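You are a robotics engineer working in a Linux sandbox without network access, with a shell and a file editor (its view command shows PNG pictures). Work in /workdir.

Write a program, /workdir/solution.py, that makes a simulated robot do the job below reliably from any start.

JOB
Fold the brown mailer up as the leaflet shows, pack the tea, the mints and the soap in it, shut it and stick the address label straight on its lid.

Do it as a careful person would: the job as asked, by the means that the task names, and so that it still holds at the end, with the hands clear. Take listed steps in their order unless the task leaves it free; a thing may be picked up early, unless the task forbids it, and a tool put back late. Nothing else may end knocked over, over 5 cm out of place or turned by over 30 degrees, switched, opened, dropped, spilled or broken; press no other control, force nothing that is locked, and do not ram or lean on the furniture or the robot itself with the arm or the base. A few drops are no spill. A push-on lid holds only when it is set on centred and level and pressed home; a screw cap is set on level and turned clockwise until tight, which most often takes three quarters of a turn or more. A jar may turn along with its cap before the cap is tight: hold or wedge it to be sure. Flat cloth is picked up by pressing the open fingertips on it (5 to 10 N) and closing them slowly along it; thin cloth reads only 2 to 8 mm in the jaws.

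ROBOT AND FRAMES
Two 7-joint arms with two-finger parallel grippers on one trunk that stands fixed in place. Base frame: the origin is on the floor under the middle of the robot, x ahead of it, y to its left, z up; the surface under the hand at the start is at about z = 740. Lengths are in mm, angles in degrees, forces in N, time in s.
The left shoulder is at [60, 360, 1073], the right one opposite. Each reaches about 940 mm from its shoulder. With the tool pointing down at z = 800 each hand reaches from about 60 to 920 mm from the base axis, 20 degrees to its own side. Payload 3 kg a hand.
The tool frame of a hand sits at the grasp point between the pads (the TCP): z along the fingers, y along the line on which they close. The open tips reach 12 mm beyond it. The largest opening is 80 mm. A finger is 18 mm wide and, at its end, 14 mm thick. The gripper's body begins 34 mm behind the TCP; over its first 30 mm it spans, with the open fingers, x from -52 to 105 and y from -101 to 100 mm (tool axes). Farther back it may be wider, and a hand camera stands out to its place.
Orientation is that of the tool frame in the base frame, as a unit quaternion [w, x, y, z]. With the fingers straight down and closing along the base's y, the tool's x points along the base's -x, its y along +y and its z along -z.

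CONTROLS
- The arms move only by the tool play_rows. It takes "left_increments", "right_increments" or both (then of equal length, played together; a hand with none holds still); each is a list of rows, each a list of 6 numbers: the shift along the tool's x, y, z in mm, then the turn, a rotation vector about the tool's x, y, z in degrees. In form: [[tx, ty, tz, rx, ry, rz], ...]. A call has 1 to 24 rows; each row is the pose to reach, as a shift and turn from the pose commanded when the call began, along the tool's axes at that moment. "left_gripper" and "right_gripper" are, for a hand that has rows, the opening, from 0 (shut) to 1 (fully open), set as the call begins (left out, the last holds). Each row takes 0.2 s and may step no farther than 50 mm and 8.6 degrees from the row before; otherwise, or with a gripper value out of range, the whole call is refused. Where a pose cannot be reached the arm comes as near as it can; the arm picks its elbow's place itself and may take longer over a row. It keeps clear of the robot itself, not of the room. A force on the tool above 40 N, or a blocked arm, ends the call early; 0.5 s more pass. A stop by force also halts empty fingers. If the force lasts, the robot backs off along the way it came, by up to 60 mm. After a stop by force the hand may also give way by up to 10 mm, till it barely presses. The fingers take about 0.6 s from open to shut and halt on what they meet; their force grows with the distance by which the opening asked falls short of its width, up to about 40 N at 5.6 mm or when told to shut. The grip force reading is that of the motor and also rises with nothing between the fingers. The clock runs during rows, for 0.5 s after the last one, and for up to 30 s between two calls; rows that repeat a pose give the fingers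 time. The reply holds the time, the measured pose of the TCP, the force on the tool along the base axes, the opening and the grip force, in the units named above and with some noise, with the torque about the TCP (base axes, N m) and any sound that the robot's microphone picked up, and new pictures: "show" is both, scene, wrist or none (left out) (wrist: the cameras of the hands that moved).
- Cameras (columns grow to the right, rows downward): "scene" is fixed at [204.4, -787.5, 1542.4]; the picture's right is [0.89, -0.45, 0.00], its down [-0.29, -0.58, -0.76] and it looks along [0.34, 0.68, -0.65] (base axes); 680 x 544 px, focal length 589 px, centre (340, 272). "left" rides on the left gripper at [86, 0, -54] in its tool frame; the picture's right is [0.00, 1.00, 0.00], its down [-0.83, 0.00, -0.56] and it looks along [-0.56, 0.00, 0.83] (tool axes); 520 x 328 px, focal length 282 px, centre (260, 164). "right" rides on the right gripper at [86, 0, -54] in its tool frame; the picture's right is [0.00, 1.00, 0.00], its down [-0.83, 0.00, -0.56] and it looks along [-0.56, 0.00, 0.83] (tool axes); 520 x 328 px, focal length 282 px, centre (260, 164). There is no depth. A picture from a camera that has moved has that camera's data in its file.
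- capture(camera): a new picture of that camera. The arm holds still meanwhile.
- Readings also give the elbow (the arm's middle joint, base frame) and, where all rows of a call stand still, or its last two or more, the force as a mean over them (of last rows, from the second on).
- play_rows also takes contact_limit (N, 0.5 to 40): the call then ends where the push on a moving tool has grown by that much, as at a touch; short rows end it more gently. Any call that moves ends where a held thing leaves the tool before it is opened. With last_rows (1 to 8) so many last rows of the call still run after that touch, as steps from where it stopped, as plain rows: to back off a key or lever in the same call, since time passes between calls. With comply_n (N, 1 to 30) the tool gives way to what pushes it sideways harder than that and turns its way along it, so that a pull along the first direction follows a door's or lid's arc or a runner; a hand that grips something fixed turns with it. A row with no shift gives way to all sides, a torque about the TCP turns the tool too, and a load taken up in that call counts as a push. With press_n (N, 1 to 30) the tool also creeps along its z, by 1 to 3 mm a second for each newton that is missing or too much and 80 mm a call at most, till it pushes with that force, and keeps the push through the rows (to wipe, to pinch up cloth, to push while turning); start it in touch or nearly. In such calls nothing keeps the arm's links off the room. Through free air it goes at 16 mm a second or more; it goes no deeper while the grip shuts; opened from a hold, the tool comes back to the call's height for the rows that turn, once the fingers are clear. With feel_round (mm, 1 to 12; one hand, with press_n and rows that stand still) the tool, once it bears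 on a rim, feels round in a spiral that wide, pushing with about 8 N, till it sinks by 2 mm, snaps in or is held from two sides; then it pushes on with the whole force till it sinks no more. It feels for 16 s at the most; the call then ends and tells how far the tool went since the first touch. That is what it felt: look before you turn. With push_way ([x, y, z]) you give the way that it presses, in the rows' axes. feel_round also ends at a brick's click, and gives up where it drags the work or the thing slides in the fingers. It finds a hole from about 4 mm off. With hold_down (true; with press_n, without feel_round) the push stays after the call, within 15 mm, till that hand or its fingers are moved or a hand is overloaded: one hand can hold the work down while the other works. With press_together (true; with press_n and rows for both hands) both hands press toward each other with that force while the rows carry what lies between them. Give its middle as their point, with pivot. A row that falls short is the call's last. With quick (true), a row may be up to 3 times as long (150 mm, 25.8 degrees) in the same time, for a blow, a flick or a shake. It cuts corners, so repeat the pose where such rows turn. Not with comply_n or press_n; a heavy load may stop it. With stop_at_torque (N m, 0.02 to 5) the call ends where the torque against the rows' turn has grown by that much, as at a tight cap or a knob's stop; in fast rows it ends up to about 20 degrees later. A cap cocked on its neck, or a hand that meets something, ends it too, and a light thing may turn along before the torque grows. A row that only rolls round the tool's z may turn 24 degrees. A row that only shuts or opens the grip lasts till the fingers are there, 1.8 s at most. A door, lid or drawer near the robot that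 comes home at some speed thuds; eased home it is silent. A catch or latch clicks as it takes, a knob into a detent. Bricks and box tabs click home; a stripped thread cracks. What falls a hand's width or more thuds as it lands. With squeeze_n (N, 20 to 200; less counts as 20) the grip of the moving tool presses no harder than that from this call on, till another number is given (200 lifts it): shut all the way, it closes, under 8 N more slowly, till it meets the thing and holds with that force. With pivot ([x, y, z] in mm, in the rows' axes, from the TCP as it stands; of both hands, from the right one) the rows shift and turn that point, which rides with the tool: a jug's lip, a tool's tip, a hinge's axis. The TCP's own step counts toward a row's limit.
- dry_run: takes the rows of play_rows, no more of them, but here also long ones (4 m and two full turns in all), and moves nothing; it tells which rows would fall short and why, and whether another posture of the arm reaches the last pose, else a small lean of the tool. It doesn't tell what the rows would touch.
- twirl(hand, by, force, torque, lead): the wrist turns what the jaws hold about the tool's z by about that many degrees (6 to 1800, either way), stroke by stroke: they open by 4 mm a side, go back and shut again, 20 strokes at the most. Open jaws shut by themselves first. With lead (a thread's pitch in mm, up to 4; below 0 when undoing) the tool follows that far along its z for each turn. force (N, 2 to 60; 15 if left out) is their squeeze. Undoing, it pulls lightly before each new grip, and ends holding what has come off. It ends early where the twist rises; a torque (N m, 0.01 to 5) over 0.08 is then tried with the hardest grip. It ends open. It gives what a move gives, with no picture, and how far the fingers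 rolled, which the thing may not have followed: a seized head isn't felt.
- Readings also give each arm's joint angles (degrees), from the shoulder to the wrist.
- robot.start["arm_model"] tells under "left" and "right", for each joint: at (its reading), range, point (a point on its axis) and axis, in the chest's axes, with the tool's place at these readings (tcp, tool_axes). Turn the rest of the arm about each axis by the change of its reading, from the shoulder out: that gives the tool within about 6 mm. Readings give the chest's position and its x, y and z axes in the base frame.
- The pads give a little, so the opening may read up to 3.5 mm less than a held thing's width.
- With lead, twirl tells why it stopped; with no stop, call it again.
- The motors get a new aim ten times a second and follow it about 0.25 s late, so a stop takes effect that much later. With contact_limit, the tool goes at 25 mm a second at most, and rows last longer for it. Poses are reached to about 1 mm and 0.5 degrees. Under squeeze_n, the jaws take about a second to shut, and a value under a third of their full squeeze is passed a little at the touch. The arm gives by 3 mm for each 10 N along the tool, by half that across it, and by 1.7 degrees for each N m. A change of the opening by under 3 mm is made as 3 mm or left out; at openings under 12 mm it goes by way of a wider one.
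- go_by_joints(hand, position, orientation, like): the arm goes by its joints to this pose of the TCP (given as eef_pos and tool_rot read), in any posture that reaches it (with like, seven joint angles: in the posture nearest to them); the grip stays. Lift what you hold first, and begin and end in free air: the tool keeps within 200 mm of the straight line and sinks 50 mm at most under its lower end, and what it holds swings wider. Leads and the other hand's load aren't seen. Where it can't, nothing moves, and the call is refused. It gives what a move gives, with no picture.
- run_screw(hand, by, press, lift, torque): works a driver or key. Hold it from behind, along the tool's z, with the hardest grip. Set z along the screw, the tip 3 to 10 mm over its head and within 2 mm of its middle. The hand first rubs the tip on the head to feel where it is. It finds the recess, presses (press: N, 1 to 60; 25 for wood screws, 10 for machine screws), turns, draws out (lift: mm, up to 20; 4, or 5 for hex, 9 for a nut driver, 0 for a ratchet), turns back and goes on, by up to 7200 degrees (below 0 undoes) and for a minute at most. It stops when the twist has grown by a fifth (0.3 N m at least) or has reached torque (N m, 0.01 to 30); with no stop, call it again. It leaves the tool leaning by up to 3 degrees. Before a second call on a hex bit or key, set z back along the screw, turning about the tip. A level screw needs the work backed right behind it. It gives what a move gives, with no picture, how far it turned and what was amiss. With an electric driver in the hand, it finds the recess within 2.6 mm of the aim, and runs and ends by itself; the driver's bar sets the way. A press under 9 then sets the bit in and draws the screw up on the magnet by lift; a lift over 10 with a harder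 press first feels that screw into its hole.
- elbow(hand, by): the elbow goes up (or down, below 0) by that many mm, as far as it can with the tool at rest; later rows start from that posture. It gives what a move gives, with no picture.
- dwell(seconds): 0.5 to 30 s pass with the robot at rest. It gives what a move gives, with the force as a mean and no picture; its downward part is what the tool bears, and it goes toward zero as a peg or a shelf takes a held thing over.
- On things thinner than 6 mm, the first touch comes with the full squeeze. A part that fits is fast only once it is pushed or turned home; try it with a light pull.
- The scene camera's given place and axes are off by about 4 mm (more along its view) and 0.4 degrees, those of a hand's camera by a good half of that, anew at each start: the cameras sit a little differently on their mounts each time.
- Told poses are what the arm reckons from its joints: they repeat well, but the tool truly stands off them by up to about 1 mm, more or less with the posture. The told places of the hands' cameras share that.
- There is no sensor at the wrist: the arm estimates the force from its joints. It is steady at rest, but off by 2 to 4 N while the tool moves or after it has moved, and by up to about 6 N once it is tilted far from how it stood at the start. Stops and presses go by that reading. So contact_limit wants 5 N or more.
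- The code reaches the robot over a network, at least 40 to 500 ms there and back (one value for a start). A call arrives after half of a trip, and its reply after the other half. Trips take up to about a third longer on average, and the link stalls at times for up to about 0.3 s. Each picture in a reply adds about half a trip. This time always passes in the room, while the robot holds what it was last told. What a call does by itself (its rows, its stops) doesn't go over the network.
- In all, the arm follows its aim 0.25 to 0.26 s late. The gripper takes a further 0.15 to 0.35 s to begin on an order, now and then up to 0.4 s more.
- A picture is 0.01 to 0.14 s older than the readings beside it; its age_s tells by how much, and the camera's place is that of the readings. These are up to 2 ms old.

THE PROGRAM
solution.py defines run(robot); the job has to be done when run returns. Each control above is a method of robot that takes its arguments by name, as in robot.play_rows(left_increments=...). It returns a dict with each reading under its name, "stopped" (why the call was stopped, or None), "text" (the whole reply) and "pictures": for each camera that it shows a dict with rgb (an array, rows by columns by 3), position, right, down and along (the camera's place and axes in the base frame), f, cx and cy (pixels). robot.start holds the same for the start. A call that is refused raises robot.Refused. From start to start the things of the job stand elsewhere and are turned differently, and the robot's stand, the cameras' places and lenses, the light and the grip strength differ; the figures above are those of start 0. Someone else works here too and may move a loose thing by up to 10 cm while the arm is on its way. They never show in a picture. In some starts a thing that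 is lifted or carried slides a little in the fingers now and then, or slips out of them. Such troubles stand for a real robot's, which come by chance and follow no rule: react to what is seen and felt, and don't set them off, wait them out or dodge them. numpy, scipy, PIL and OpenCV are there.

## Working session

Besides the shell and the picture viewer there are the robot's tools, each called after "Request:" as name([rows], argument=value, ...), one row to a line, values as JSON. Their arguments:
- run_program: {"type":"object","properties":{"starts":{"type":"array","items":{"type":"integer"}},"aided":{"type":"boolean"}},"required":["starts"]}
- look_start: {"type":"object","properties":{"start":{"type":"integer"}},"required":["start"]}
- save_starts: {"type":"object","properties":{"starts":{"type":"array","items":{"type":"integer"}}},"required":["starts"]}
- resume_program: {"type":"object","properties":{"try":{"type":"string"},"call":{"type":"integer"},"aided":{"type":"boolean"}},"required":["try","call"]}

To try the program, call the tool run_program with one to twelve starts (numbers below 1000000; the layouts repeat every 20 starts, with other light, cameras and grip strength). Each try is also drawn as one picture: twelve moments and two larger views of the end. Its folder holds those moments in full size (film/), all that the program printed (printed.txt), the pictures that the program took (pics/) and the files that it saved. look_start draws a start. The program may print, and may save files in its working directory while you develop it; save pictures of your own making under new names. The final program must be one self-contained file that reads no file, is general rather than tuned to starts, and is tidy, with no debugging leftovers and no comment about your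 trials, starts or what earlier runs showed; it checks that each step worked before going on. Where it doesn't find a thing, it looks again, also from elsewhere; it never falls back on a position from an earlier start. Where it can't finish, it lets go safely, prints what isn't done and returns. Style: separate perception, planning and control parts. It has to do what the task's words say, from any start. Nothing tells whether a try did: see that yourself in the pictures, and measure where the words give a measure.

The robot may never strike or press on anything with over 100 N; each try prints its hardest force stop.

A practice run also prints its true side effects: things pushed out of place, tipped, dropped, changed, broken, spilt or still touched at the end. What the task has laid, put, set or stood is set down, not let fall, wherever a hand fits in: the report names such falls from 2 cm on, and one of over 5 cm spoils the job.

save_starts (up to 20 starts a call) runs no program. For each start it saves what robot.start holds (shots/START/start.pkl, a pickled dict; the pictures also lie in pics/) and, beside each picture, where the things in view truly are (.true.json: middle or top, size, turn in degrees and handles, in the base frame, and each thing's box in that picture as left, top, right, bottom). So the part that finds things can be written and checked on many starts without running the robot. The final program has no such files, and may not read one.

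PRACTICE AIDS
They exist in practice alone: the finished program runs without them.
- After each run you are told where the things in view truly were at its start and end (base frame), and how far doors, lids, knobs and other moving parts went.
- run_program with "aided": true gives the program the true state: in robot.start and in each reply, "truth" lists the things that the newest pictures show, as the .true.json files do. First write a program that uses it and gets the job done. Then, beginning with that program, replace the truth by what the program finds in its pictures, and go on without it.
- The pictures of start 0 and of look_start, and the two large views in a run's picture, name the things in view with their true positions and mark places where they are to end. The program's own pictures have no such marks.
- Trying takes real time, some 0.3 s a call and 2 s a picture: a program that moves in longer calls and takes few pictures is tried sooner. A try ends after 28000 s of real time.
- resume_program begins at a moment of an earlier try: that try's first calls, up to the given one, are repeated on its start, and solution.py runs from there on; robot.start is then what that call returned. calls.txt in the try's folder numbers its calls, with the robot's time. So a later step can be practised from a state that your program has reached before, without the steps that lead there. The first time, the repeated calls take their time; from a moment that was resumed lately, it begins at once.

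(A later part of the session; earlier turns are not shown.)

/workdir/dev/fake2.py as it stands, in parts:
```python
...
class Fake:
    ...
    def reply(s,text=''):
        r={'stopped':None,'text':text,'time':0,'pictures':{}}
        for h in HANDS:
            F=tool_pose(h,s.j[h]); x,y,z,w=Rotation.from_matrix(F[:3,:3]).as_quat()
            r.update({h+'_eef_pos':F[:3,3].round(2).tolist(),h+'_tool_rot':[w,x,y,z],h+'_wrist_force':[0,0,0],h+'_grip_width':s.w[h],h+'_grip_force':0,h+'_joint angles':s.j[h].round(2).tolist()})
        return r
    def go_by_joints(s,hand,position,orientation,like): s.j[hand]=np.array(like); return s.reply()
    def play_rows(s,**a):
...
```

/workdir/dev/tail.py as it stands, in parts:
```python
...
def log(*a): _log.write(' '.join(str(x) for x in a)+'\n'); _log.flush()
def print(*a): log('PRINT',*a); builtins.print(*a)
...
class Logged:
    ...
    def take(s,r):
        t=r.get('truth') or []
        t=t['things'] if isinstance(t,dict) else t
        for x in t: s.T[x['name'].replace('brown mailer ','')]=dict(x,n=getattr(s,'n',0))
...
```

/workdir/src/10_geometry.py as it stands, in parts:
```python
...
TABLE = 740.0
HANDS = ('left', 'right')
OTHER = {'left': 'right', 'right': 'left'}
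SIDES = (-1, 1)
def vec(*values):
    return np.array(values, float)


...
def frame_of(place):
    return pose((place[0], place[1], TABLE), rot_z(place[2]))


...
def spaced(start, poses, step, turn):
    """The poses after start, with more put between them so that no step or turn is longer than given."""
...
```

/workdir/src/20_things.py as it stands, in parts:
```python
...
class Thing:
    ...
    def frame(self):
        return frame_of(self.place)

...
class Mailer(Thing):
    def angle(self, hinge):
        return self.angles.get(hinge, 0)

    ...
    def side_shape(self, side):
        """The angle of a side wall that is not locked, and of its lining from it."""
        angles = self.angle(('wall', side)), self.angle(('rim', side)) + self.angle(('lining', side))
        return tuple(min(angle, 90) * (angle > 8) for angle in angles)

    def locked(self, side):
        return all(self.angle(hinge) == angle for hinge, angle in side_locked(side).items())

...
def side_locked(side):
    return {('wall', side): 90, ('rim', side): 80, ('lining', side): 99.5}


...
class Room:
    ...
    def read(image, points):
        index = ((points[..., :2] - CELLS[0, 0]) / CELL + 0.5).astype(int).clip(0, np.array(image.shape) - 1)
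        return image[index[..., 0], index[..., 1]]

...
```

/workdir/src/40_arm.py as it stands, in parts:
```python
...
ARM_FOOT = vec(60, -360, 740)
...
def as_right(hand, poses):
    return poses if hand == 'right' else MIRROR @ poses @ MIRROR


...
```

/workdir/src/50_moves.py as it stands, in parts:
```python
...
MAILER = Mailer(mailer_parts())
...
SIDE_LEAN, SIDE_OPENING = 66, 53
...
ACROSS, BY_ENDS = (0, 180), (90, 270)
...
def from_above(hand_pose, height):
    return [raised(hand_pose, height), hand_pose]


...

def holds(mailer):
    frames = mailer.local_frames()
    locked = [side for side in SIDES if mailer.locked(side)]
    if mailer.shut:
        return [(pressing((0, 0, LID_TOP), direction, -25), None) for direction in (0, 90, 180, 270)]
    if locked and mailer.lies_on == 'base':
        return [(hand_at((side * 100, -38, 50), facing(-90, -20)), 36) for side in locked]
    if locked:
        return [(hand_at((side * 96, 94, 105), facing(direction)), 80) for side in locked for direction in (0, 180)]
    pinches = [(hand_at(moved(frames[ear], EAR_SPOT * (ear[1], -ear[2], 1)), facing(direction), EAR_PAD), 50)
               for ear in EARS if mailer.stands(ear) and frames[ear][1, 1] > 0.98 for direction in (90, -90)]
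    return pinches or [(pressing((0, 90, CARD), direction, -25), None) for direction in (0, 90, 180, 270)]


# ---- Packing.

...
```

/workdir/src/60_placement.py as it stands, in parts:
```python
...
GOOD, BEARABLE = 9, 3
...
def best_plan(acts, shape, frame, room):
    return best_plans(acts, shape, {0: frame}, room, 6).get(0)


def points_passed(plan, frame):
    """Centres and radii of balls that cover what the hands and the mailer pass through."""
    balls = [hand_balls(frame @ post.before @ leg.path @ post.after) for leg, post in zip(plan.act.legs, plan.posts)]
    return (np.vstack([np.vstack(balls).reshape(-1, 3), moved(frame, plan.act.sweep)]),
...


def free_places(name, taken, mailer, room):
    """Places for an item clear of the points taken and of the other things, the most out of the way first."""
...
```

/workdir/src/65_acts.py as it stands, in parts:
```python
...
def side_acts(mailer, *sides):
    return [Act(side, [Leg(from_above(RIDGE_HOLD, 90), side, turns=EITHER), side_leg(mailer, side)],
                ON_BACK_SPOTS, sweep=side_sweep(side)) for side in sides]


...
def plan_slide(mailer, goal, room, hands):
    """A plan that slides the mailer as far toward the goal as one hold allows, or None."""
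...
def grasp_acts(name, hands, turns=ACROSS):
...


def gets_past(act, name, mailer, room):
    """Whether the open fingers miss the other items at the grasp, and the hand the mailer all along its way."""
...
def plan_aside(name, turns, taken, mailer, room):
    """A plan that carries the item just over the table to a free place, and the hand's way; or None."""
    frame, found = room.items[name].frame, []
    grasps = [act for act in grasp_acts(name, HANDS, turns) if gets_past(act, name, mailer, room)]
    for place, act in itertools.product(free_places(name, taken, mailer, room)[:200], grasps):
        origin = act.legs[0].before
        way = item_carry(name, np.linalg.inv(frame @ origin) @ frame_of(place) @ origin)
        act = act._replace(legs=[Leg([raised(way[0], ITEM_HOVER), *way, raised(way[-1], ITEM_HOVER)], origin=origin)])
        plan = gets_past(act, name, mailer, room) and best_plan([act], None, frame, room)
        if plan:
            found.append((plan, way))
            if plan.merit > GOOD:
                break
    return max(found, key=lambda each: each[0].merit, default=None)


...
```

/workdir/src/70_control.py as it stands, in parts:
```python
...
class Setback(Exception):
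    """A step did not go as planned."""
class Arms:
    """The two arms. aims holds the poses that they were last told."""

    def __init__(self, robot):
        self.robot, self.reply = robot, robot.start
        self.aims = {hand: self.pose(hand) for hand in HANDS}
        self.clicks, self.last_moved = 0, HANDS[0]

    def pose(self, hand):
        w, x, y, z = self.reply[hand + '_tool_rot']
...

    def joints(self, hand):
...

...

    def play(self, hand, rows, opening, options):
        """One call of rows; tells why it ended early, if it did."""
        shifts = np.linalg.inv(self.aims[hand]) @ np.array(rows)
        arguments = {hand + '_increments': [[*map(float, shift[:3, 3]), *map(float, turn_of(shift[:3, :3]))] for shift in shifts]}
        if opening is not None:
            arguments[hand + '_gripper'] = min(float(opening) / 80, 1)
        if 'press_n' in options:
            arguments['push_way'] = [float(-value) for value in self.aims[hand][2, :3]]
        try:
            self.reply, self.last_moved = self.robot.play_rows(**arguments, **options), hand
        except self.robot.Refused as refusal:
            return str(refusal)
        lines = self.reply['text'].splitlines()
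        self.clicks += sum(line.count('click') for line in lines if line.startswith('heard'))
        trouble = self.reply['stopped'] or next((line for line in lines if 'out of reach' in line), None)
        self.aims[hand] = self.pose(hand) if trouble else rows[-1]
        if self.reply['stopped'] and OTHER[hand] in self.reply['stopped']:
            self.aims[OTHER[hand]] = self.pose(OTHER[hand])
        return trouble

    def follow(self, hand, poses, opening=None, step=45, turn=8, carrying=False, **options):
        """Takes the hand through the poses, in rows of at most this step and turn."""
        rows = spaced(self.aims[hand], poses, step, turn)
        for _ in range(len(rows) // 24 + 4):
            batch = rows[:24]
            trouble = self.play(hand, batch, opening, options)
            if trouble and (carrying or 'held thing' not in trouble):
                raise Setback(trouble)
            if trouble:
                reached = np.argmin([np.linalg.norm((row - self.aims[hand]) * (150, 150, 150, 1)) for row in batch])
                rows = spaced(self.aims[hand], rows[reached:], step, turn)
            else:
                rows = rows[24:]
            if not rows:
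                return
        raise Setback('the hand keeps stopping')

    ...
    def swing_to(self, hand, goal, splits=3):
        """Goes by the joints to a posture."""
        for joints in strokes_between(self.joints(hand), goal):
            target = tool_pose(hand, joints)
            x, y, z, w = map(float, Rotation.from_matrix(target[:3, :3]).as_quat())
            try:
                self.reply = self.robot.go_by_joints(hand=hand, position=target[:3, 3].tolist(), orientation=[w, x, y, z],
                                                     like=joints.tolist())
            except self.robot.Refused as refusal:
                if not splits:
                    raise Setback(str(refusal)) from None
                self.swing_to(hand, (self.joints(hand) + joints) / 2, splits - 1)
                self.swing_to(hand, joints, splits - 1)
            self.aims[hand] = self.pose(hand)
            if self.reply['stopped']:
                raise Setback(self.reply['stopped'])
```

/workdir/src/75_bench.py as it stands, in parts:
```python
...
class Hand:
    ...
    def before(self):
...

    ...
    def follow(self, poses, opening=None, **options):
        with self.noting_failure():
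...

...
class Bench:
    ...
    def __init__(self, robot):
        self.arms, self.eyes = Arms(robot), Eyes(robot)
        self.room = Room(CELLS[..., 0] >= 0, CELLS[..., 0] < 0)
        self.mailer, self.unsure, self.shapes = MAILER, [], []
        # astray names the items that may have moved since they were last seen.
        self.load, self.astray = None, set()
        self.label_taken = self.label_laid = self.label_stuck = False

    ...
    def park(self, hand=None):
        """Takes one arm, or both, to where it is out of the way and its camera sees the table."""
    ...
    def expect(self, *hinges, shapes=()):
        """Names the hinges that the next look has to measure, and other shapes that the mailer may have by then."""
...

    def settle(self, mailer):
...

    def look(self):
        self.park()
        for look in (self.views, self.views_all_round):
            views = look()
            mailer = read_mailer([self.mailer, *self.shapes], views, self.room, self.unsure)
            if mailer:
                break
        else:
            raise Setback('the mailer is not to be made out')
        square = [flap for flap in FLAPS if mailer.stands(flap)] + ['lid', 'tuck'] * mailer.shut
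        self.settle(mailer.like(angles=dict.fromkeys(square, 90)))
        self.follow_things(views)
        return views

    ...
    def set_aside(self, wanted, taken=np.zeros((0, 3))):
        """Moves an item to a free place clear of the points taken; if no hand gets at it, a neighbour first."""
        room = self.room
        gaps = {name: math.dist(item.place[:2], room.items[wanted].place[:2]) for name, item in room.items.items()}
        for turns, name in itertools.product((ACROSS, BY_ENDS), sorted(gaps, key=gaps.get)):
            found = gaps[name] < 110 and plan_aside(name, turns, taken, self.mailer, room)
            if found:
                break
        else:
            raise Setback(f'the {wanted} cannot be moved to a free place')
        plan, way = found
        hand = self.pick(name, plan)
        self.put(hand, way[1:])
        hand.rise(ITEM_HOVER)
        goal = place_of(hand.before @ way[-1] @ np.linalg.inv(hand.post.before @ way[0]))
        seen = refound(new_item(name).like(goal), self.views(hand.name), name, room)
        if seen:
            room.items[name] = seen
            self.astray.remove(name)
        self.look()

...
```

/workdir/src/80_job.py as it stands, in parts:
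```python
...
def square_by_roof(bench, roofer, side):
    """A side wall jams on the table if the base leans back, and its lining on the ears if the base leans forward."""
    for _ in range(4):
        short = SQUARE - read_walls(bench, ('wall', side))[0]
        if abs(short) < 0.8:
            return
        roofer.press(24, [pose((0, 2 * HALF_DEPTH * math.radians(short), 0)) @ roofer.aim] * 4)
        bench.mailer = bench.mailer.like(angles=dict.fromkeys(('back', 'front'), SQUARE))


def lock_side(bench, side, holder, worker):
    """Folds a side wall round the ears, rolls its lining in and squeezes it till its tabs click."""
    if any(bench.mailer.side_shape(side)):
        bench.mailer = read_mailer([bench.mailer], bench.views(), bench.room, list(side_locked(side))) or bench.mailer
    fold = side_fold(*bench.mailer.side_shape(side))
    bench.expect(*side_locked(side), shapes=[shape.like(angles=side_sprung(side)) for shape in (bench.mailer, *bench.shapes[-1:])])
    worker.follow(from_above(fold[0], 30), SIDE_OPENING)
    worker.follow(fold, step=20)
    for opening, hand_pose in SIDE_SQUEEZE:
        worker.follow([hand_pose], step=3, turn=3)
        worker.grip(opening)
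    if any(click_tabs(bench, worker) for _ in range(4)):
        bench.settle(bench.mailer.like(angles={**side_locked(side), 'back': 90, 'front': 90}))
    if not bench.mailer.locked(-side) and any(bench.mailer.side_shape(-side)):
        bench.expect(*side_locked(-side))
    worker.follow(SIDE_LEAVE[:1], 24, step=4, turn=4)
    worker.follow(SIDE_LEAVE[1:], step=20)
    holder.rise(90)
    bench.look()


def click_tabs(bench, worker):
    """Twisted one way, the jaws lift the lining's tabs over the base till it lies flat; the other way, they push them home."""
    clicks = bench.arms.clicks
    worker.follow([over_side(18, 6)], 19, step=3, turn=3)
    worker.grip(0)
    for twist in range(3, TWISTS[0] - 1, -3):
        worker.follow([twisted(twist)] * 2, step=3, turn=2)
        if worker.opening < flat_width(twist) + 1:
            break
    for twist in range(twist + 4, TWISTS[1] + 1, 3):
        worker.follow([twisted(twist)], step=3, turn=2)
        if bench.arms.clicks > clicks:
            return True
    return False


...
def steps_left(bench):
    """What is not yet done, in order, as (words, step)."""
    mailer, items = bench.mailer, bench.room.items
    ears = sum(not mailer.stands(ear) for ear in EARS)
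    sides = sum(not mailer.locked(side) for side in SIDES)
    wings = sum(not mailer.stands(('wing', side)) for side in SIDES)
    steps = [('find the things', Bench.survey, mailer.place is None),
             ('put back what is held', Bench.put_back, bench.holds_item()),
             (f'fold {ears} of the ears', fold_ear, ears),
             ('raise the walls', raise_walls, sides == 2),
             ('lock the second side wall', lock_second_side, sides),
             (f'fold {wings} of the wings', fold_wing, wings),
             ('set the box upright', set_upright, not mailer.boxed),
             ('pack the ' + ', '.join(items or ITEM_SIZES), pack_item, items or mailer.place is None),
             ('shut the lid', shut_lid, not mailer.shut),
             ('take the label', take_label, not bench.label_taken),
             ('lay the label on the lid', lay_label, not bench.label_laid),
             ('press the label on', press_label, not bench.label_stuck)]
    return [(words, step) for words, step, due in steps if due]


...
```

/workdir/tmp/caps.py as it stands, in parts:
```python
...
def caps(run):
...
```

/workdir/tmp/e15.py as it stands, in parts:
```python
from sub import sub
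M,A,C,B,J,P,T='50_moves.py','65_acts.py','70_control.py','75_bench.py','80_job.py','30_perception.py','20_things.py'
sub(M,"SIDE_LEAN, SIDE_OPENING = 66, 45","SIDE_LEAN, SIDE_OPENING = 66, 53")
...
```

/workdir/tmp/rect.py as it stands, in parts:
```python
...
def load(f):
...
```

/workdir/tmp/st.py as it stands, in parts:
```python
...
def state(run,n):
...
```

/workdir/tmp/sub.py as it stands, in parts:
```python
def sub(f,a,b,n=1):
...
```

```bash
cd /workdir && python - <<'E'
import json,glob,numpy as np
f=sorted(glob.glob('/workdir/shots/*/pics/*scene.true.json'))
t=json.load(open(f[0])); print(str(t)[:400])
P=set()
for g in f:
    t=json.load(open(g)); t=t if isinstance(t,list) else t.get('things',t)
    for e in t:
        if e.get('name') in ('tea','mints','soap'):
            k=[k for k in e if 'mid' in k or 'top' in k or 'cent' in k][0]; P.add(tuple(int(v) for v in e[k][:2]))
print(sorted(P))
E
cat tmp/fkall.sh; grep -n "soap" runs/082_start43/log.txt | head -3
```

```text
{'time_s': 0.0, 'things': [{'name': 'brown mailer', 'centre': [570.0, -114.0, 741.0], 'size': [206.0, 123.0, 3.0], 'yaw': 62.0, 'tilt': 0, 'foot_top_z': [740.0, 743.0], 'box': [317, 290, 389, 372]}, {'name': 'tea', 'centre': [550.0, 219.0, 750.0], 'size': [72.0, 46.0, 21.0], 'yaw': -29.0, 'tilt': 0, 'foot_top_z': [740.0, 761.0], 'box': [257, 222, 292, 242]}, {'name': 'brown mailer inside', 'top': 
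[(303, 391), (306, 231), (320, 245), (323, 460), (336, 398), (342, 359), (349, 289), (355, 259), (357, 426), (364, 424), (368, 364), (373, 314), (382, 261), (387, 187), (406, 450), (410, 459), (419, 317), (424, 374), (434, 363), (435, 302), (437, 246), (441, 345), (443, 245), (454, 366), (454, 432), (462, 319), (467, 258), (473, 412), (476, 239), (476, 350), (479, 287), (491, 452), (492, 215), (514, 340), (520, 531), (522, 210), (524, 423), (526, 270), (533, 468), (534, 253), (550, 219), (550, 344), (563, 431), (568, 356), (578, 339), (580, 210), (601, 302), (604, 303), (606, 312), (626, 408), (629, 216), (630, 344), (631, 428), (649, 225), (659, 310), (660, 342), (669, 298), (679, 250), (715, 427), (763, 155)]
#!/bin/bash
# runs the offline dry run on all layouts with a frozen copy of solution.py
cd /workdir; mkdir -p tmp/fk/lib; cp solution.py tmp/fk/lib/solution.py
echo ${@:-$(seq 0 19)} | tr ' ' '\n' | PYTHONPATH=/workdir/tmp/fk/lib:$PYTHONPATH OMP_NUM_THREADS=1 xargs -P2 -I{} sh -c 'nice python dev/fake2.py {} > tmp/fk/{}.txt 2>&1'
56:PRINT raise the walls: the soap cannot be moved to a free place
59:PRINT raise the walls: the soap cannot be moved to a free place
62:PRINT raise the walls: the soap cannot be moved to a free place
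```

```bash
cd /workdir && cat src/40_arm.py | head -60; cat tmp/sub.py; grep -n "def \|^[A-Z_]* *=" src/10_geometry.py
```

```text
# ======================================================================================
# Planning: the arms
# ======================================================================================

# The right arm as (length, offset, quarter twists) of its links and tool; the left arm mirrors it.
LINKS = [(0, 333, 0), (0, 0, -1), (0, 316, 1), (82.5, 0, 1), (-82.5, 384, -1), (0, 0, 1), (88, 0, 1), (0, 207, 0)]
JOINT_SIGN = vec(1, 1, 1, -1, 1, -1, 1)
JOINT_ZERO = vec(0, 0, 0, 0, 0, 180, 45)
JOINT_LOW = vec(-120, -70, -130, 30, -164, -33, -209)
JOINT_HIGH = vec(130, 99, 130, 174, 164, 179, 119)
TOOL_TURN = 135
ARM_FOOT = vec(60, -360, 740)
SHOULDER = ARM_FOOT + (0, 0, 333)
MIRROR = np.diag([1.0, -1, 1, 1])
# Balls that cover an arm: link (7 is the tool), centre in the link's frame, radius.
BALLS = np.array(
    [(2, 0, 0, z, 62) for z in (-220, -145, -70)] + [(3, 0, 0, z, 62) for z in (-50, 50)]
    + [(1, 0, 0, z, 80) for z in (-65, 65)]
    + [(4, 0, 0, z, 60) for z in (-290, -215)] + [(4, 0, 82, z, 38) for z in (-160, -115, -70)]
    + [(4, 0, 75, 0, 62), (6, 40, 40, 82, 30)] + [(5, 0, 0, z, 52) for z in (-65, 5)]
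    + [(6, 0, 0, z, 48) for z in (-40, 10, 60)]
    + [(7, 0, y, z, 27) for y in (-80, -40, 0, 40, 80) for z in (-58, -95)]
    + [(7, 90, 0, -63, 19), (7, 55, 0, -82, 12), (7, -36, 0, -63, 24)]
    + [(7, 0, side * y, z, 13) for side in SIDES for y, z in ((12, 1), (44, 1), (56, -22))], float)
RADII = BALLS[:, 4]
UPPER_ARM, ON_LINKS, ON_HAND = BALLS[:, 0] < 4, BALLS[:, 0] < 6, BALLS[:, 0] == 7
NEAR_SHOULDER, NEAR_WRIST = BALLS[:, 0] < 3, ~UPPER_ARM & (BALLS[:, 3] > -200)


def link_frames(joints):
    """Frames (3 x 4) of the right arm's links and tool, for any stack of postures."""
    angles = [*np.moveaxis(np.radians(JOINT_SIGN * joints + JOINT_ZERO), -1, 0)[..., None], math.radians(TOOL_TURN)]
    frames = np.empty((*joints.shape[:-1], 8, 3, 4))
    x, y, z, origin = *np.eye(3), ARM_FOOT
    for i, (length, offset, twist) in enumerate(LINKS):
        if twist:
            y, z = twist * z, -twist * y
        origin = origin + length * x + offset * z
        c, s = np.cos(angles[i]), np.sin(angles[i])
        x, y = c * x + s * y, c * y - s * x
        for column, values in enumerate((x, y, z, origin)):
            frames[..., i, :, column] = values
    return frames


def as_right(hand, poses):
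    return poses if hand == 'right' else MIRROR @ poses @ MIRROR


def tool_pose(hand, joints):
    return as_right(hand, np.vstack([link_frames(joints)[7], (0, 0, 0, 1)]))


def arm_balls(hand, joints):
    frames = link_frames(joints)[..., BALLS[:, 0].astype(int), :, :]
    centres = np.einsum('...bij,bj->...bi', frames, lifted(BALLS[:, 1:4], 1))
    return centres if hand == 'right' else centres * (1, -1, 1)


def ball_gaps(balls_a, balls_b, radii_a=RADII, radii_b=RADII):
def sub(f,a,b,n=1):
    f='/workdir/src/'+f if not f.startswith('/') else f
    s=open(f).read(); assert a in s,(f,a); assert n==0 or s.count(a)==1,('many',f,a); open(f,'w').write(s.replace(a,b))
22:TABLE = 740.0
23:HANDS = ('left', 'right')
24:OTHER = {'left': 'right', 'right': 'left'}
25:SIDES = (-1, 1)
28:def vec(*values):
32:def cos_sin(angle):
36:def wrapped(angle, period=360):
40:def rot_x(angle):
45:def rot_y(angle):
50:def rot_z(angle):
55:def rot_vec(vector):
59:def turn_of(axes):
63:def pose(point=(0, 0, 0), axes=np.eye(3)):
69:def turned_about(point, axes):
73:def frame_of(place):
77:def place_of(frame):
81:def distance_between(place, other):
86:def moved(frame, points):
92:def mirrored(hand_pose, side, end=1):
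96:def raised(hand_pose, by):
100:def backed(hand_pose, by):
104:def spaced(start, poses, step, turn):
116:def from_table(table, key):
122:def box_distance(points, place, size):
```

```bash
cd /workdir && cat dev/tail.py | cut -c1-220; cat build
```

```text
# ---- development wrapper (not part of the final program)
import sys,pickle,base64,zlib,time,traceback,builtins
STATE=None; STOP=None; TRIES=5
_log=open('log.txt','w')
def log(*a): _log.write(' '.join(str(x) for x in a)+'\n'); _log.flush()
def print(*a): log('PRINT',*a); builtins.print(*a)
np.set_printoptions(precision=1,suppress=True,linewidth=200)
TN={'front':'front wall','back':'back wall','lid':'lid','tuck':'tuck flap'}
for _s,_n in((1,'right'),(-1,'left')):
    TN.update({('ear',_s,-1):_n+' front ear',('ear',_s,1):_n+' back ear',('wall',_s):_n+' outer wall',('rim',_s):_n+' wall top',('lining',_s):_n+' inner wall',('wing',_s):_n+' lid wing'})
class Logged:
    def __init__(s,robot,n=0):
        s.r=robot; s.start=robot.start; s.Refused=robot.Refused; s.n=n; s.T={}; s.take(s.start); s.t=0
    def take(s,r):
        t=r.get('truth') or []
        t=t['things'] if isinstance(t,dict) else t
        for x in t: s.T[x['name'].replace('brown mailer ','')]=dict(x,n=getattr(s,'n',0))
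    def changes(s):
        out=[]; old=s.__dict__.setdefault('old',{})
        for k,t in s.T.items():
            if 'now' in t and abs(t['now']-old.get(k,0))>0.25: old[k]=t['now']; out.append('%s=%s'%(''.join(w[0] for w in k.split()),t['now']))
            elif 'now' not in t and 'centre' in t and k not in TN.values() and k!='inside':
                v=[*t['centre'],t.get('yaw',0)]
                if max(abs(a-b) for a,b in zip(v,old.get(k,[0]*4)))>1.5: old[k]=v; out.append('%s@%s'%(k.split()[-1],','.join('%d'%x for x in v)))
        return ' '.join(out)
    def __getattr__(s,name):
        def call(**kw):
            try: r=getattr(s.r,name)(**kw)
            except s.Refused as e: s.n+=1; log('   #%d REFUSED'%s.n,name,str(e)[:200]); raise
            s.n+=1; s.take(r); s.t=r.get('time',s.t)
            ex=[l for l in r.get('text','').split('\n') if l and not l.startswith(('time','left_','right_','chest','left joints','right joints','stops so far'))]
            if ex and name!='capture': log('   #%d'%s.n,name,' / '.join(ex)[:150])
            if name=='go_by_joints' and abs(vec(*kw['like'])-r[kw['hand']+'_joint angles']).max()>25: log('   #%d off like'%s.n,vec(*kw['like']).round(),vec(*r[kw['hand']+'_joint angles']).round())
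            if name=='capture':
                c=kw['camera']; p=dict(r['pictures'][c]); p.pop('rgb')
                with open('caps.pkl','ab') as o: pickle.dump((s.n,c,p,r.get('truth')),o)
            else:
                h=kw.get('hand') or ('left' if 'left_increments' in kw else 'right')
                with open('moves.txt','a') as o: o.write(f"{s.n} {name[:4]} {h[0]} rows={len(kw.get(h+'_increments',[]))} p={r[h+'_eef_pos']} F={r[h+'_wrist_force']} w={r[h+'_grip_width']} g={r[h+'_grip_force']} oF={r[OT
            return r
        return call
def thing_data(t): return t and (t.place,t.angles,t.lies_on)
def thing_from(base,d): return d and base.like(*d) if d and d[0] is not None else base
def save_state(b,n):
    r=b.room; rep={k:v for k,v in b.arms.reply.items() if k not in('pictures','truth')}
    d=dict(n=n,mailer=thing_data(b.mailer),table=np.packbits(r.inland_map>0),leaflet=np.packbits(r.leaflet_map<0),items={k:thing_data(v) for k,v in r.items.items()},feeder=thing_data(r.feeder),mounts=b.eyes.mounts,reply=
           extra={k:v for k,v in vars(b).items() if isinstance(v,(bool,int,float,str,set))})
    with open('states.pkl','ab') as o: pickle.dump(d,o)
def load_state(d,robot):
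    if robot is not None: robot.start=d['reply']
    b=Bench(robot or type('R',(),{'start':d['reply']})); un=lambda k:np.unpackbits(d[k])[:CELLS[...,0].size].reshape(CELLS.shape[:2])>0
    b.room=Room(un('table'),un('leaflet')); b.room.items={k:thing_from(new_item(k),v) for k,v in d['items'].items()}; b.room.feeder=d['feeder'] and thing_from(new_feeder(),d['feeder'])
    b.mailer=thing_from(MAILER,d['mailer']); b.eyes.mounts.update(d['mounts']); b.arms.aims=d['aims']; b.unsure=d['unsure']; vars(b).update(d['extra']); return b
def compare(r,m,tag,keys=None):
    T={k:t for k,t in r.T.items() if t['n']>=r.n-1}; t=T.get('brown mailer'); err=''
    if t: err='err %s yaw %.1f'%(moved(m.frames()['base'],(0,0,MID))-t['centre'],wrapped(m.place[2]-t['yaw']))
    ab=lambda k:''.join(w[0] for w in TN[k].split())
    A=' '.join('%s=%.0f/%s'%(ab(k),m.angle(k),T[TN[k]].get('now') if TN[k] in T else '?') for k in TN if k in(keys or ()) or (TN[k] in T and abs(T[TN[k]].get('now',0)-m.angle(k))>4))
    log('  #%d %s'%(r.n,tag),m.place,m.lies_on,err,A)
def run(robot):
    d=STATE and pickle.loads(zlib.decompress(base64.b64decode(STATE))); r=Logged(robot,d['n'] if d else 0)
    b=load_state(d,r) if d else Bench(r); G=globals(); t0=time.time()
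    def wrap(owner,name,after=None,before=None):
        f=owner[name] if isinstance(owner,dict) else getattr(owner,name)
        def g(*a,**k):
            if before: before(*a,**k)
            x=f(*a,**k)
            if after: after(x,*a,**k)
            return x
        g.__name__=name
        owner.__setitem__(name,g) if isinstance(owner,dict) else setattr(owner,name,g)
    class Stop(BaseException): pass
    for name in('fold_ear','raise_walls','lock_second_side','fold_wing','set_upright','pack_item','shut_lid','take_label','lay_label','press_label'):
        def enter(b,name=name):
            save_state(b,r.n); log('== %s #%d t=%.0f real=%.0f'%(name,r.n,r.t,time.time()-t0))
            if name==STOP: raise Stop
        wrap(G,name,before=enter)
    def fl(x,t,v,c,room):
        if len(v)==1 and c in ITEM_SIZES or c=='white' and x is None: log('   refound #%d'%r.n,c,x and x.place,r.T.get(c,{}).get('centre'),r.T.get(c,{}).get('yaw'))
    wrap(G,'refound',fl); wrap(G,'read_item',lambda x,n,v,room:log('   read_item #%d'%r.n,n,len(v),x and (x.thing.place,x.thing.parts[n].high,round(x.share,2),round(x.doubt,1)),*[r.T.get(n,{}).get(k) for k in('centre','y
    wrap(Bench,'survey',lambda x,b:compare(r,b.mailer,'survey'))
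    wrap(G,'read_mailer',lambda m,shapes,views,room,hinges:compare(r,m,'look',hinges) if m else log('  #%d look FAILED'%r.n))
    wrap(G,'fit_edges',lambda x,m,v,c,h=(),**k:sys._getframe(2).f_code.co_name.startswith('read_walls') and compare(r,x.thing,'square %.2f %.1f %.1f'%(x.share,x.doubt,x.thing.angle('back')),('back','front',*h)))
    wrap(Bench,'prepare',lambda x,b,*a,**k:log('  plan',x[0] if not isinstance(x[0],Plan) else x[0].act.subject,''.join(h.name[0] for h in x[1:]),b.mailer.place,'merit %.0f'%merits.get(id(x[1].post),0)))
    merits={}
    wrap(G,'best_plan',lambda p,*a:p and merits.update({id(p.posts[0]):p.merit}))
    wrap(Bench,'slide',before=lambda b,p:log('  slide #%d'%r.n,p.posts[0].hand,'merit %.0f'%p.merit,b.mailer.place,'->',place_of(b.mailer.frame@p.act.subject[0][-1]@np.linalg.inv(p.act.subject[0][0]))))
    wrap(Bench,'pick',lambda x,b,n,*hs:log('  picked #%d'%r.n,n,b.load.hand.name,place_of(b.load.hand.frame),r.T.get(n,{}).get('centre'),r.T.get(n,{}).get('yaw'),b.load.hand.opening))
    try: (G.get('experiment') or do_job)(b)
    except Stop: pass
    except Exception: print(traceback.format_exc())
    log('END #%d t=%.0f real=%.0f'%(r.n,r.t,time.time()-t0))
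    if r.T:
        for h in HANDS: r.capture(camera=h)
        for k in('brown mailer','inside','lid','tuck flap','address label',*ITEM_SIZES):
            t=r.T.get(k)
            if t and t['n']>=r.n-1: log('   ',k,*[t[x] for x in('centre','yaw','tilt','now','foot_top_z') if x in t])
#!/bin/bash
# ./build [extra files]: joins src/*.py into solution.py
cd /workdir; python - "$@" <<'P'
import glob,sys
open('solution.py','w').write('\n\n'.join(open(f).read() for f in sorted(glob.glob('src/*.py'))+sys.argv[1:]))
P
```

```bash
cd /workdir/tmp && cat > e1.py <<'E'
from sub import sub
f='70_control.py'
sub(f,'''    """The two arms. aims holds the poses that they were last told."""''','''    """The two arms. aims holds the poses that they were last told, holds the forces with which they hold the work down."""''')
sub(f,'''        self.clicks, self.last_moved = 0, HANDS[0]
''','''        self.holds = dict.fromkeys(HANDS, 0)
        self.clicked, self.last_moved = False, HANDS[0]
''')
sub(f,'''    def play(self, hand, rows, opening, options):''','''    def take(self, reply):
        self.reply = reply
        self.clicked |= any(line.startswith('heard') and 'click' in line for line in reply['text'].splitlines())

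    def play(self, hand, rows, opening, options):''')
sub(f,'''            self.reply, self.last_moved = self.robot.play_rows(**arguments, **options), hand
''','''            self.take(self.robot.play_rows(**arguments, **options))
''')
sub(f,'''        lines = self.reply['text'].splitlines()
        self.clicks += sum(line.count('click') for line in lines if line.startswith('heard'))
        trouble = self.reply['stopped'] or next((line for line in lines if 'out of reach' in line), None)
        self.aims[hand] = self.pose(hand) if trouble else rows[-1]
        if self.reply['stopped'] and OTHER[hand] in self.reply['stopped']:
            self.aims[OTHER[hand]] = self.pose(OTHER[hand])
        return trouble
''','''        trouble = self.reply['stopped'] or next((line for line in self.reply['text'].splitlines() if 'out of reach' in line), None)
        self.aims[hand], self.last_moved = self.pose(hand) if trouble else rows[-1], hand
        self.holds[hand] = options['press_n'] if options.get('hold_down') else 0
        return trouble
''')
sub(f,'''        """Takes the hand through the poses, in rows of at most this step and turn."""
        rows = spaced(self.aims[hand], poses, step, turn)
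''','''        """Takes the hand through the poses, in rows of at most this step and turn. A hold that a jolt ends is taken anew."""
        rows, other = spaced(self.aims[hand], poses, step, turn), OTHER[hand]
''')
sub(f,'''            if trouble and (carrying or 'held thing' not in trouble):
                raise Setback(trouble)
''','''            jolted = trouble and f'{other} hand' in trouble
            if jolted:
                self.aims[other] = self.pose(other)
            if jolted and self.holds[other]:
                self.follow(other, [self.aims[other]] * 6, press_n=self.holds[other], hold_down=True)
            elif trouble and (carrying or 'held thing' not in trouble):
                raise Setback(trouble)
''')
sub(f,'''                self.reply = self.robot.go_by_joints(hand=hand, position=target[:3, 3].tolist(), orientation=[w, x, y, z],
                                                     like=joints.tolist())
''','''                self.take(self.robot.go_by_joints(hand=hand, position=target[:3, 3].tolist(), orientation=[w, x, y, z],
                                                  like=joints.tolist()))
''')
f='75_bench.py'
sub(f,'''        self.mailer, self.unsure, self.shapes = MAILER, [], []
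''','''        self.mailer, self.unsure, self.shapes, self.side_at_work = MAILER, [], [], None
''')
sub(f,'''    def look(self):
        self.park()
''','''    def heed_click(self):
        """A click, whenever it comes, tells that the side wall last worked on is locked."""
        if self.arms.clicked and self.side_at_work:
            self.settle(self.mailer.like(angles={**side_locked(self.side_at_work), 'back': 90, 'front': 90}))
            if not self.mailer.locked(-self.side_at_work) and any(self.mailer.side_shape(-self.side_at_work)):
                self.expect(*side_locked(-self.side_at_work))
            self.side_at_work = None

    def look(self):
        self.park()
        self.heed_click()
''')
f='80_job.py'
sub(f,'''    worker.follow(from_above(fold[0], 30), SIDE_OPENING)
''','''    bench.side_at_work, bench.arms.clicked = side, False
    worker.follow(from_above(fold[0], 30), SIDE_OPENING)
''')
sub(f,'''    if any(click_tabs(bench, worker) for _ in range(4)):
        bench.settle(bench.mailer.like(angles={**side_locked(side), 'back': 90, 'front': 90}))
    if not bench.mailer.locked(-side) and any(bench.mailer.side_shape(-side)):
        bench.expect(*side_locked(-side))
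''','''    for _ in range(4):
        if not bench.arms.clicked:
            click_tabs(worker)
''')
sub(f,'''def click_tabs(bench, worker):''','''def click_tabs(worker):''')
sub(f,'''    clicks = bench.arms.clicks
''','')
sub(f,'''        if bench.arms.clicks > clicks:
            return True
    return False
''','''        if worker.arms.clicked:
            break
''')
sub(f,'''('raise the walls', raise_walls, sides == 2),
             ('lock the second side wall', lock_second_side, sides),''','''('raise the walls', raise_walls, not any(map(mailer.rolled_in, SIDES))),
             (f'lock {sides} of the side walls', lock_second_side, sides),''')
sub('20_things.py','''    def locked(self, side):''','''    def rolled_in(self, side):
        return self.angle(('wall', side)) > 80 and self.angle(('rim', side)) > 45 and min(self.wall_angles) > 75

    def locked(self, side):''')
f='50_moves.py'
s=open('/workdir/src/'+f).read()
a=s.index('def holds(mailer)'); b=s.index('# ---- Packing.')
t=s[a:b].replace('locked = [side for side in SIDES if mailer.locked(side)]','sides = [side for side in SIDES if mailer.rolled_in(side)]').replace('if locked','if sides').replace('in locked','in sides')
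open('/workdir/src/'+f,'w').write(s[:a]+t+s[b:])
f='65_acts.py'
sub(f,'''    grasps = [act for act in grasp_acts(name, HANDS, turns) if gets_past(act, name, mailer, room)]
    for place, act in itertools.product(free_places(name, taken, mailer, room)[:200], grasps):
''','''    grasps = [act for hand in HANDS for act in grasp_acts(name, (hand,), turns)
              if gets_past(act, name, mailer, room) and best_plan([act], None, frame, room)]
    cases = [(place, act) for place in free_places(name, taken, mailer, room) for act in grasps
             if math.dist(as_right(act.hands[0], frame_of(place))[:2, 3], ARM_FOOT[:2]) < 780]
    for place, act in cases[:1000]:
''')
sub(f,'''            if plan.merit > GOOD:
                break
    return max(found''','''            if plan.merit > GOOD or len(found) > 30:
                break
    return max(found''')
E
python e1.py && cd .. && ./dv && cat > tmp/t1.py <<'E'
from st import *
import time
b=state('082_start43',369); R=b.room; m=b.mailer
sl=plan_slide(m,vec(360,160,-110),R,HANDS)
pts,rad=points_passed(sl,m.frame); taken=pts[pts[:,2]<TABLE+60]
t=time.time(); f=plan_aside('soap',ACROSS,taken,m,R); print(time.time()-t, f and (f[0].merit,f[0].posts[0].hand,(R.items['soap'].frame@f[0].posts[0].before@f[1][-1])[:3,3]))
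E
python tmp/t1.py
```

```text
4.493540048599243 (np.float64(5.1786119526162455), 'right', array([ 809. , -152.3,  759.9]))
```

```bash
cd /workdir/tmp && cat > e2.py <<'E'
from sub import sub
f='75_bench.py'
sub(f,'''        """Moves an item to a free place clear of the points taken; if no hand gets at it, a neighbour first."""''','''        """Moves an item to a place clear of the points taken; if no hand can, a neighbour first, or it to any free place."""''')
sub(f,'''        for turns, name in itertools.product((ACROSS, BY_ENDS), sorted(gaps, key=gaps.get)):
            found = gaps[name] < 110 and plan_aside(name, turns, taken, self.mailer, room)''','''        for points, turns, name in itertools.product((taken, taken[:0]), (ACROSS, BY_ENDS), sorted(gaps, key=gaps.get)):
            found = gaps[name] < 110 and plan_aside(name, turns, points, self.mailer, room)''')
E
python e2.py; cd ..; cat > tmp/lab.py <<'E'
import sys,glob,re,numpy as np,math
for d in sorted(sum([glob.glob('/workdir/runs/%s*'%a) for a in sys.argv[1:]],[])):
    s=open(d+'/log.txt').read().split('END #')[-1]; T={}
    for l in s.splitlines()[1:]:
        m=re.match(r'\s*([a-z ]+) (.*)',l)
        if m: T[m[1].strip()]=[float(x) for x in re.findall(r'-?\d+\.?\d*',m[2])]
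    if 'address label' in T and 'brown mailer' in T:
        M,L=T['brown mailer'],T['address label']; a=math.radians(M[3]); R=np.array([[math.cos(a),math.sin(a)],[-math.sin(a),math.cos(a)]])
        print(d[-11:],'label',(R@(np.array(L[:2])-M[:2])).round(),'z',L[2],'yaw',(L[3]-M[3]+90)%180-90,'tilt',L[4],L[5:],'lid',T.get('lid',[0])[-1],'tuck',T.get('tuck flap',[None])[-1], (R@(np.array(T['lid'][:2])-M[:2])).round() if 'lid' in T else '')
E
python tmp/lab.py 077 082
```

```text
077_start40 label [17.  1.] z 806.0 yaw 0.0 tilt 2.0 [804.0, 808.0] lid 0 tuck None 
077_start41 label [21. -1.] z 806.0 yaw 0.0 tilt 2.0 [804.0, 808.0] lid 91.5 tuck None [0. 0.]
077_start42 label [ 11. 434.] z 815.0 yaw 81.0 tilt 0.0 [814.0, 816.0] lid -0.3 tuck 0.3 [-0. 62.]
077_start44 label [18.  2.] z 806.0 yaw 0.0 tilt 2.0 [804.0, 808.0] lid 91.5 tuck 88.1 [-0.  1.]
077_start46 label [20.  2.] z 806.0 yaw -2.0 tilt 2.0 [804.0, 808.0] lid 91.5 tuck None [0. 0.]
077_start49 label [19. -3.] z 806.0 yaw 1.0 tilt 2.0 [804.0, 808.0] lid 0 tuck None 
077_start50 label [21. -4.] z 806.0 yaw -1.0 tilt 2.0 [804.0, 808.0] lid 91.5 tuck 88.1 [0. 0.]
077_start52 label [19. -6.] z 806.0 yaw 0.0 tilt 2.0 [804.0, 808.0] lid 0 tuck None 
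077_start54 label [18.  2.] z 806.0 yaw 0.0 tilt 2.0 [804.0, 808.0] lid 91.5 tuck None [0. 1.]
077_start59 label [16.  1.] z 806.0 yaw 0.0 tilt 2.0 [804.0, 808.0] lid 0 tuck None 
082_start42 label [ 517. -142.] z 815.0 yaw -25.0 tilt 0.0 [814.0, 816.0] lid 0.1 tuck None [  2. 125.]
082_start43 label [ 246. -161.] z 815.0 yaw -71.0 tilt 0.0 [814.0, 816.0] lid 0 tuck -0.0 
082_start45 label [21. -1.] z 806.0 yaw 0.0 tilt 2.0 [804.0, 808.0] lid 0 tuck None 
082_start47 label [17.  3.] z 806.0 yaw 0.0 tilt 2.0 [804.0, 808.0] lid 91.5 tuck None [0. 0.]
082_start48 label [18.  2.] z 806.0 yaw 0.0 tilt 2.0 [804.0, 808.0] lid 0 tuck None 
082_start51 label [19.  1.] z 806.0 yaw 0.0 tilt 2.0 [804.0, 808.0] lid 91.5 tuck None [0. 1.]
082_start53 label [18.  1.] z 806.0 yaw -1.0 tilt 2.0 [804.0, 808.0] lid 91.5 tuck None [0. 1.]
082_start55 label [ 14. 391.] z 815.0 yaw 80.0 tilt 0.0 [814.0, 816.0] lid 0 tuck -0.0 
082_start56 label [18.  0.] z 806.0 yaw 1.0 tilt 2.0 [804.0, 808.0] lid 0 tuck None 
082_start57 label [16. -4.] z 806.0 yaw -1.0 tilt 2.0 [804.0, 808.0] lid 91.5 tuck 88.1 [-0.  1.]
082_start58 label [18. -0.] z 806.0 yaw -1.0 tilt 2.0 [804.0, 808.0] lid 0 tuck 88.1 
082_start60 label [19.  2.] z 806.0 yaw 1.0 tilt 2.0 [804.0, 808.0] lid 0 tuck None 
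```

```bash
cd /workdir && ls runs/082_start57 runs/082_start57/film | head -40; ./dv; (tmp/fkall.sh > /dev/null 2>&1 &) 
```

```text
runs/082_start57:
calls.txt
caps.pkl
film
film.png
log.txt
moves.txt
pics
printed.txt
solution.py
states.pkl

runs/082_start57/film:
00_0s.png
01_40s.png
02_77s.png
03_120s.png
04_172s.png
05_214s.png
06_321s.png
07_399s.png
08_552s.png
09_768s.png
10_854s.png
11_999s.png
```

View /workdir/runs/082_start57/film.png

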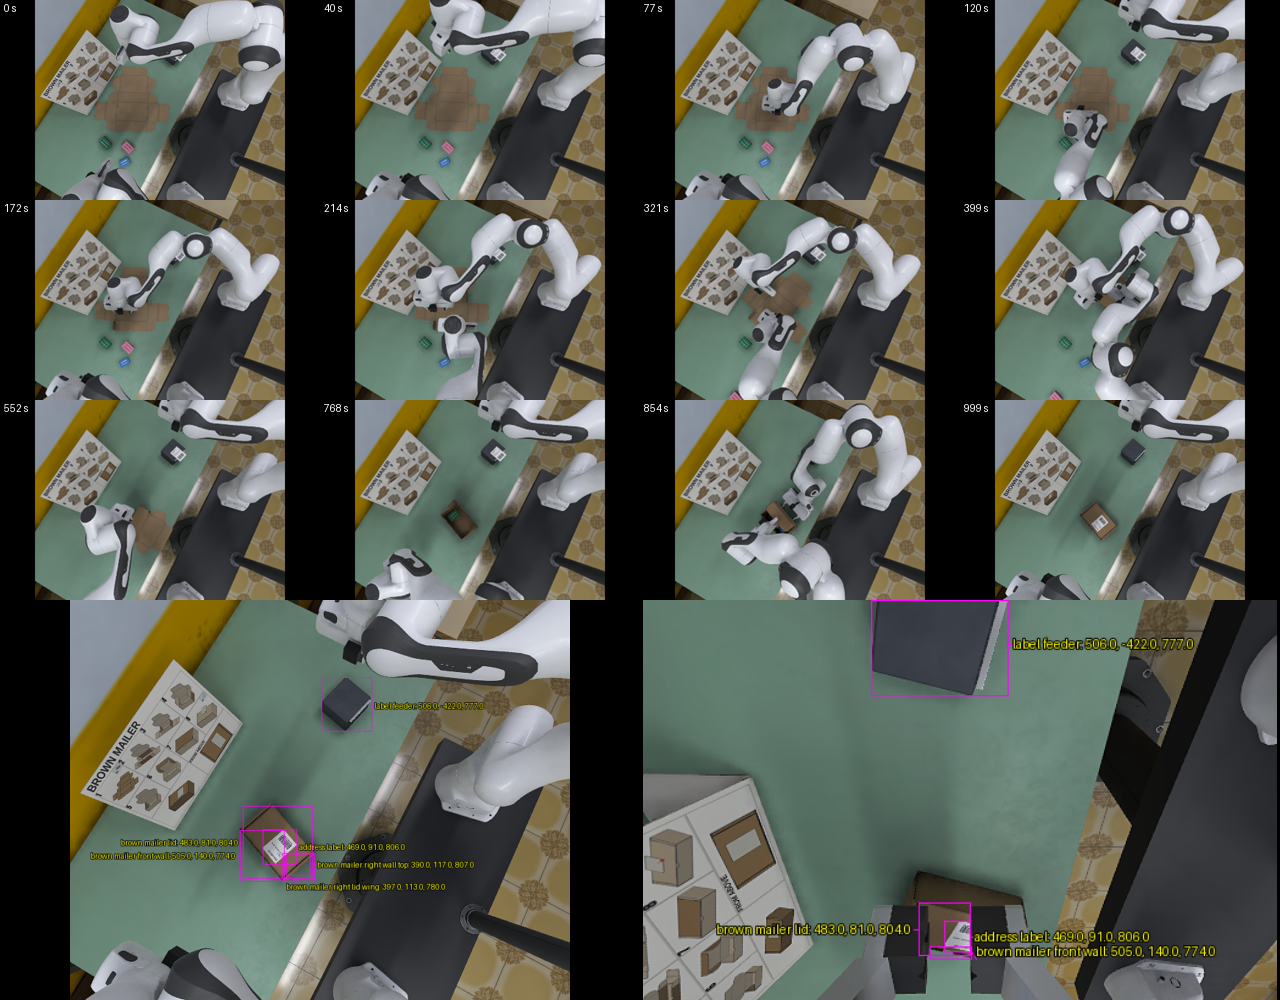

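```bash
cd /workdir && cat > tmp/t3.py <<'E'
import pickle,glob,numpy as np,cv2,math,os
tiles=[]
for d in sorted(glob.glob('runs/077_*')+glob.glob('runs/082_*'),key=lambda d:d[-2:]):
    f=open(d+'/caps.pkl','rb'); caps=[pickle.load(f) for _ in range(10)]
    L=None
    for n,c,p,t in caps:
        t=t['things'] if isinstance(t,dict) else t
        for e in t:
            if 'leaflet' in e['name']: L=e
    if L is None: print(d,'none'); continue
    if not tiles: print(L, sorted(os.listdir(d+'/pics'))[:8])
    a=math.radians(L['yaw']); u=np.array([math.cos(a),math.sin(a),0]); 
    if u[1]>0: u=-u
    back=np.array([-u[1],u[0],0]); C=np.array(L['centre']); up=back*193+np.array([0,0,265]); up/=np.linalg.norm(up)
    corners=np.array([C+u*x+up*y for x,y in((30,30),(250,30),(250,-190),(30,-190))])
    best=None
    for n,c,p,t in caps:
        q=corners-p['position']; z=q@p['along']; px=np.c_[p['cx']+p['f']*(q@p['right'])/z,p['cy']+p['f']*(q@p['down'])/z]
        m=px.mean(0); s=cv2.contourArea(px.astype(np.float32))*(z.min()>0)*(45<m[0]<475 and 40<m[1]<(230 if 130<m[0]<390 else 290))
        if best is None or s>best[0]: best=(s,n,c,px)
    s,n,c,px=best; im=cv2.imread(sorted(glob.glob(d+'/pics/*_%s.png'%c))[0]); g=[x for x in sorted(glob.glob(d+'/pics/*.png')) if int(os.path.basename(x)[:3])>0]
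    im=cv2.imread(g[[x[0] for x in caps].index(n)])
    T=cv2.warpPerspective(im,cv2.getPerspectiveTransform(px.astype(np.float32),np.float32([(0,0),(200,0),(200,200),(0,200)])),(200,200),flags=cv2.INTER_CUBIC)
    cv2.putText(T,d[-2:],(2,14),0,.5,(0,0,255),1); tiles.append(T)
tiles+= [tiles[0]*0]*(-len(tiles)%6)
cv2.imwrite('tmp/a.png',np.vstack([np.hstack(tiles[i:i+6]) for i in range(0,len(tiles),6)]))
E
python tmp/t3.py
```

```text
runs/077_start40 none
{'name': 'leaflet', 'centre': [922.0, 75.0, 873.0], 'size': [420.0, 193.0, 265.0], 'yaw': -91.0, 'tilt': 0, 'foot_top_z': [740.0, 1005.0]} ['000_left.json', '000_left.png', '000_right.json', '000_right.png', '000_scene.json', '000_scene.png', '005_left.json', '005_left.png']
runs/077_start44 none
runs/082_start47 none
runs/082_start51 none
runs/082_start56 none
runs/082_start58 none
runs/082_start60 none
```

View /workdir/tmp/a.png

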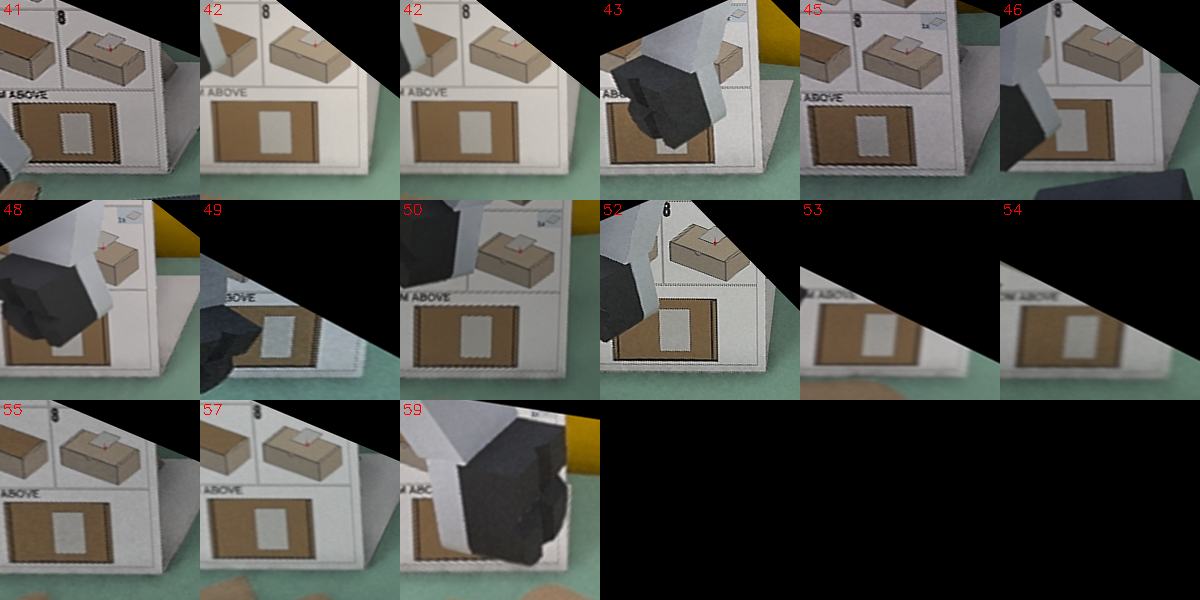

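```bash
cd /workdir && sed -i "s/clicks/clicked/g" dev/fake2.py; grep -n "click" dev/fake2.py | cut -c1-220; ./dv 082_start55 168 stop=fold_wing; tail -3 tmp/fk/0.txt
```

```text
29:        if 'click_tabs' in stack(): text='heard: click, click'
   #125 play_rows heard: click, click
   #126 play_rows heard: click, click
== lock_second_side #132 t=0 real=17
```

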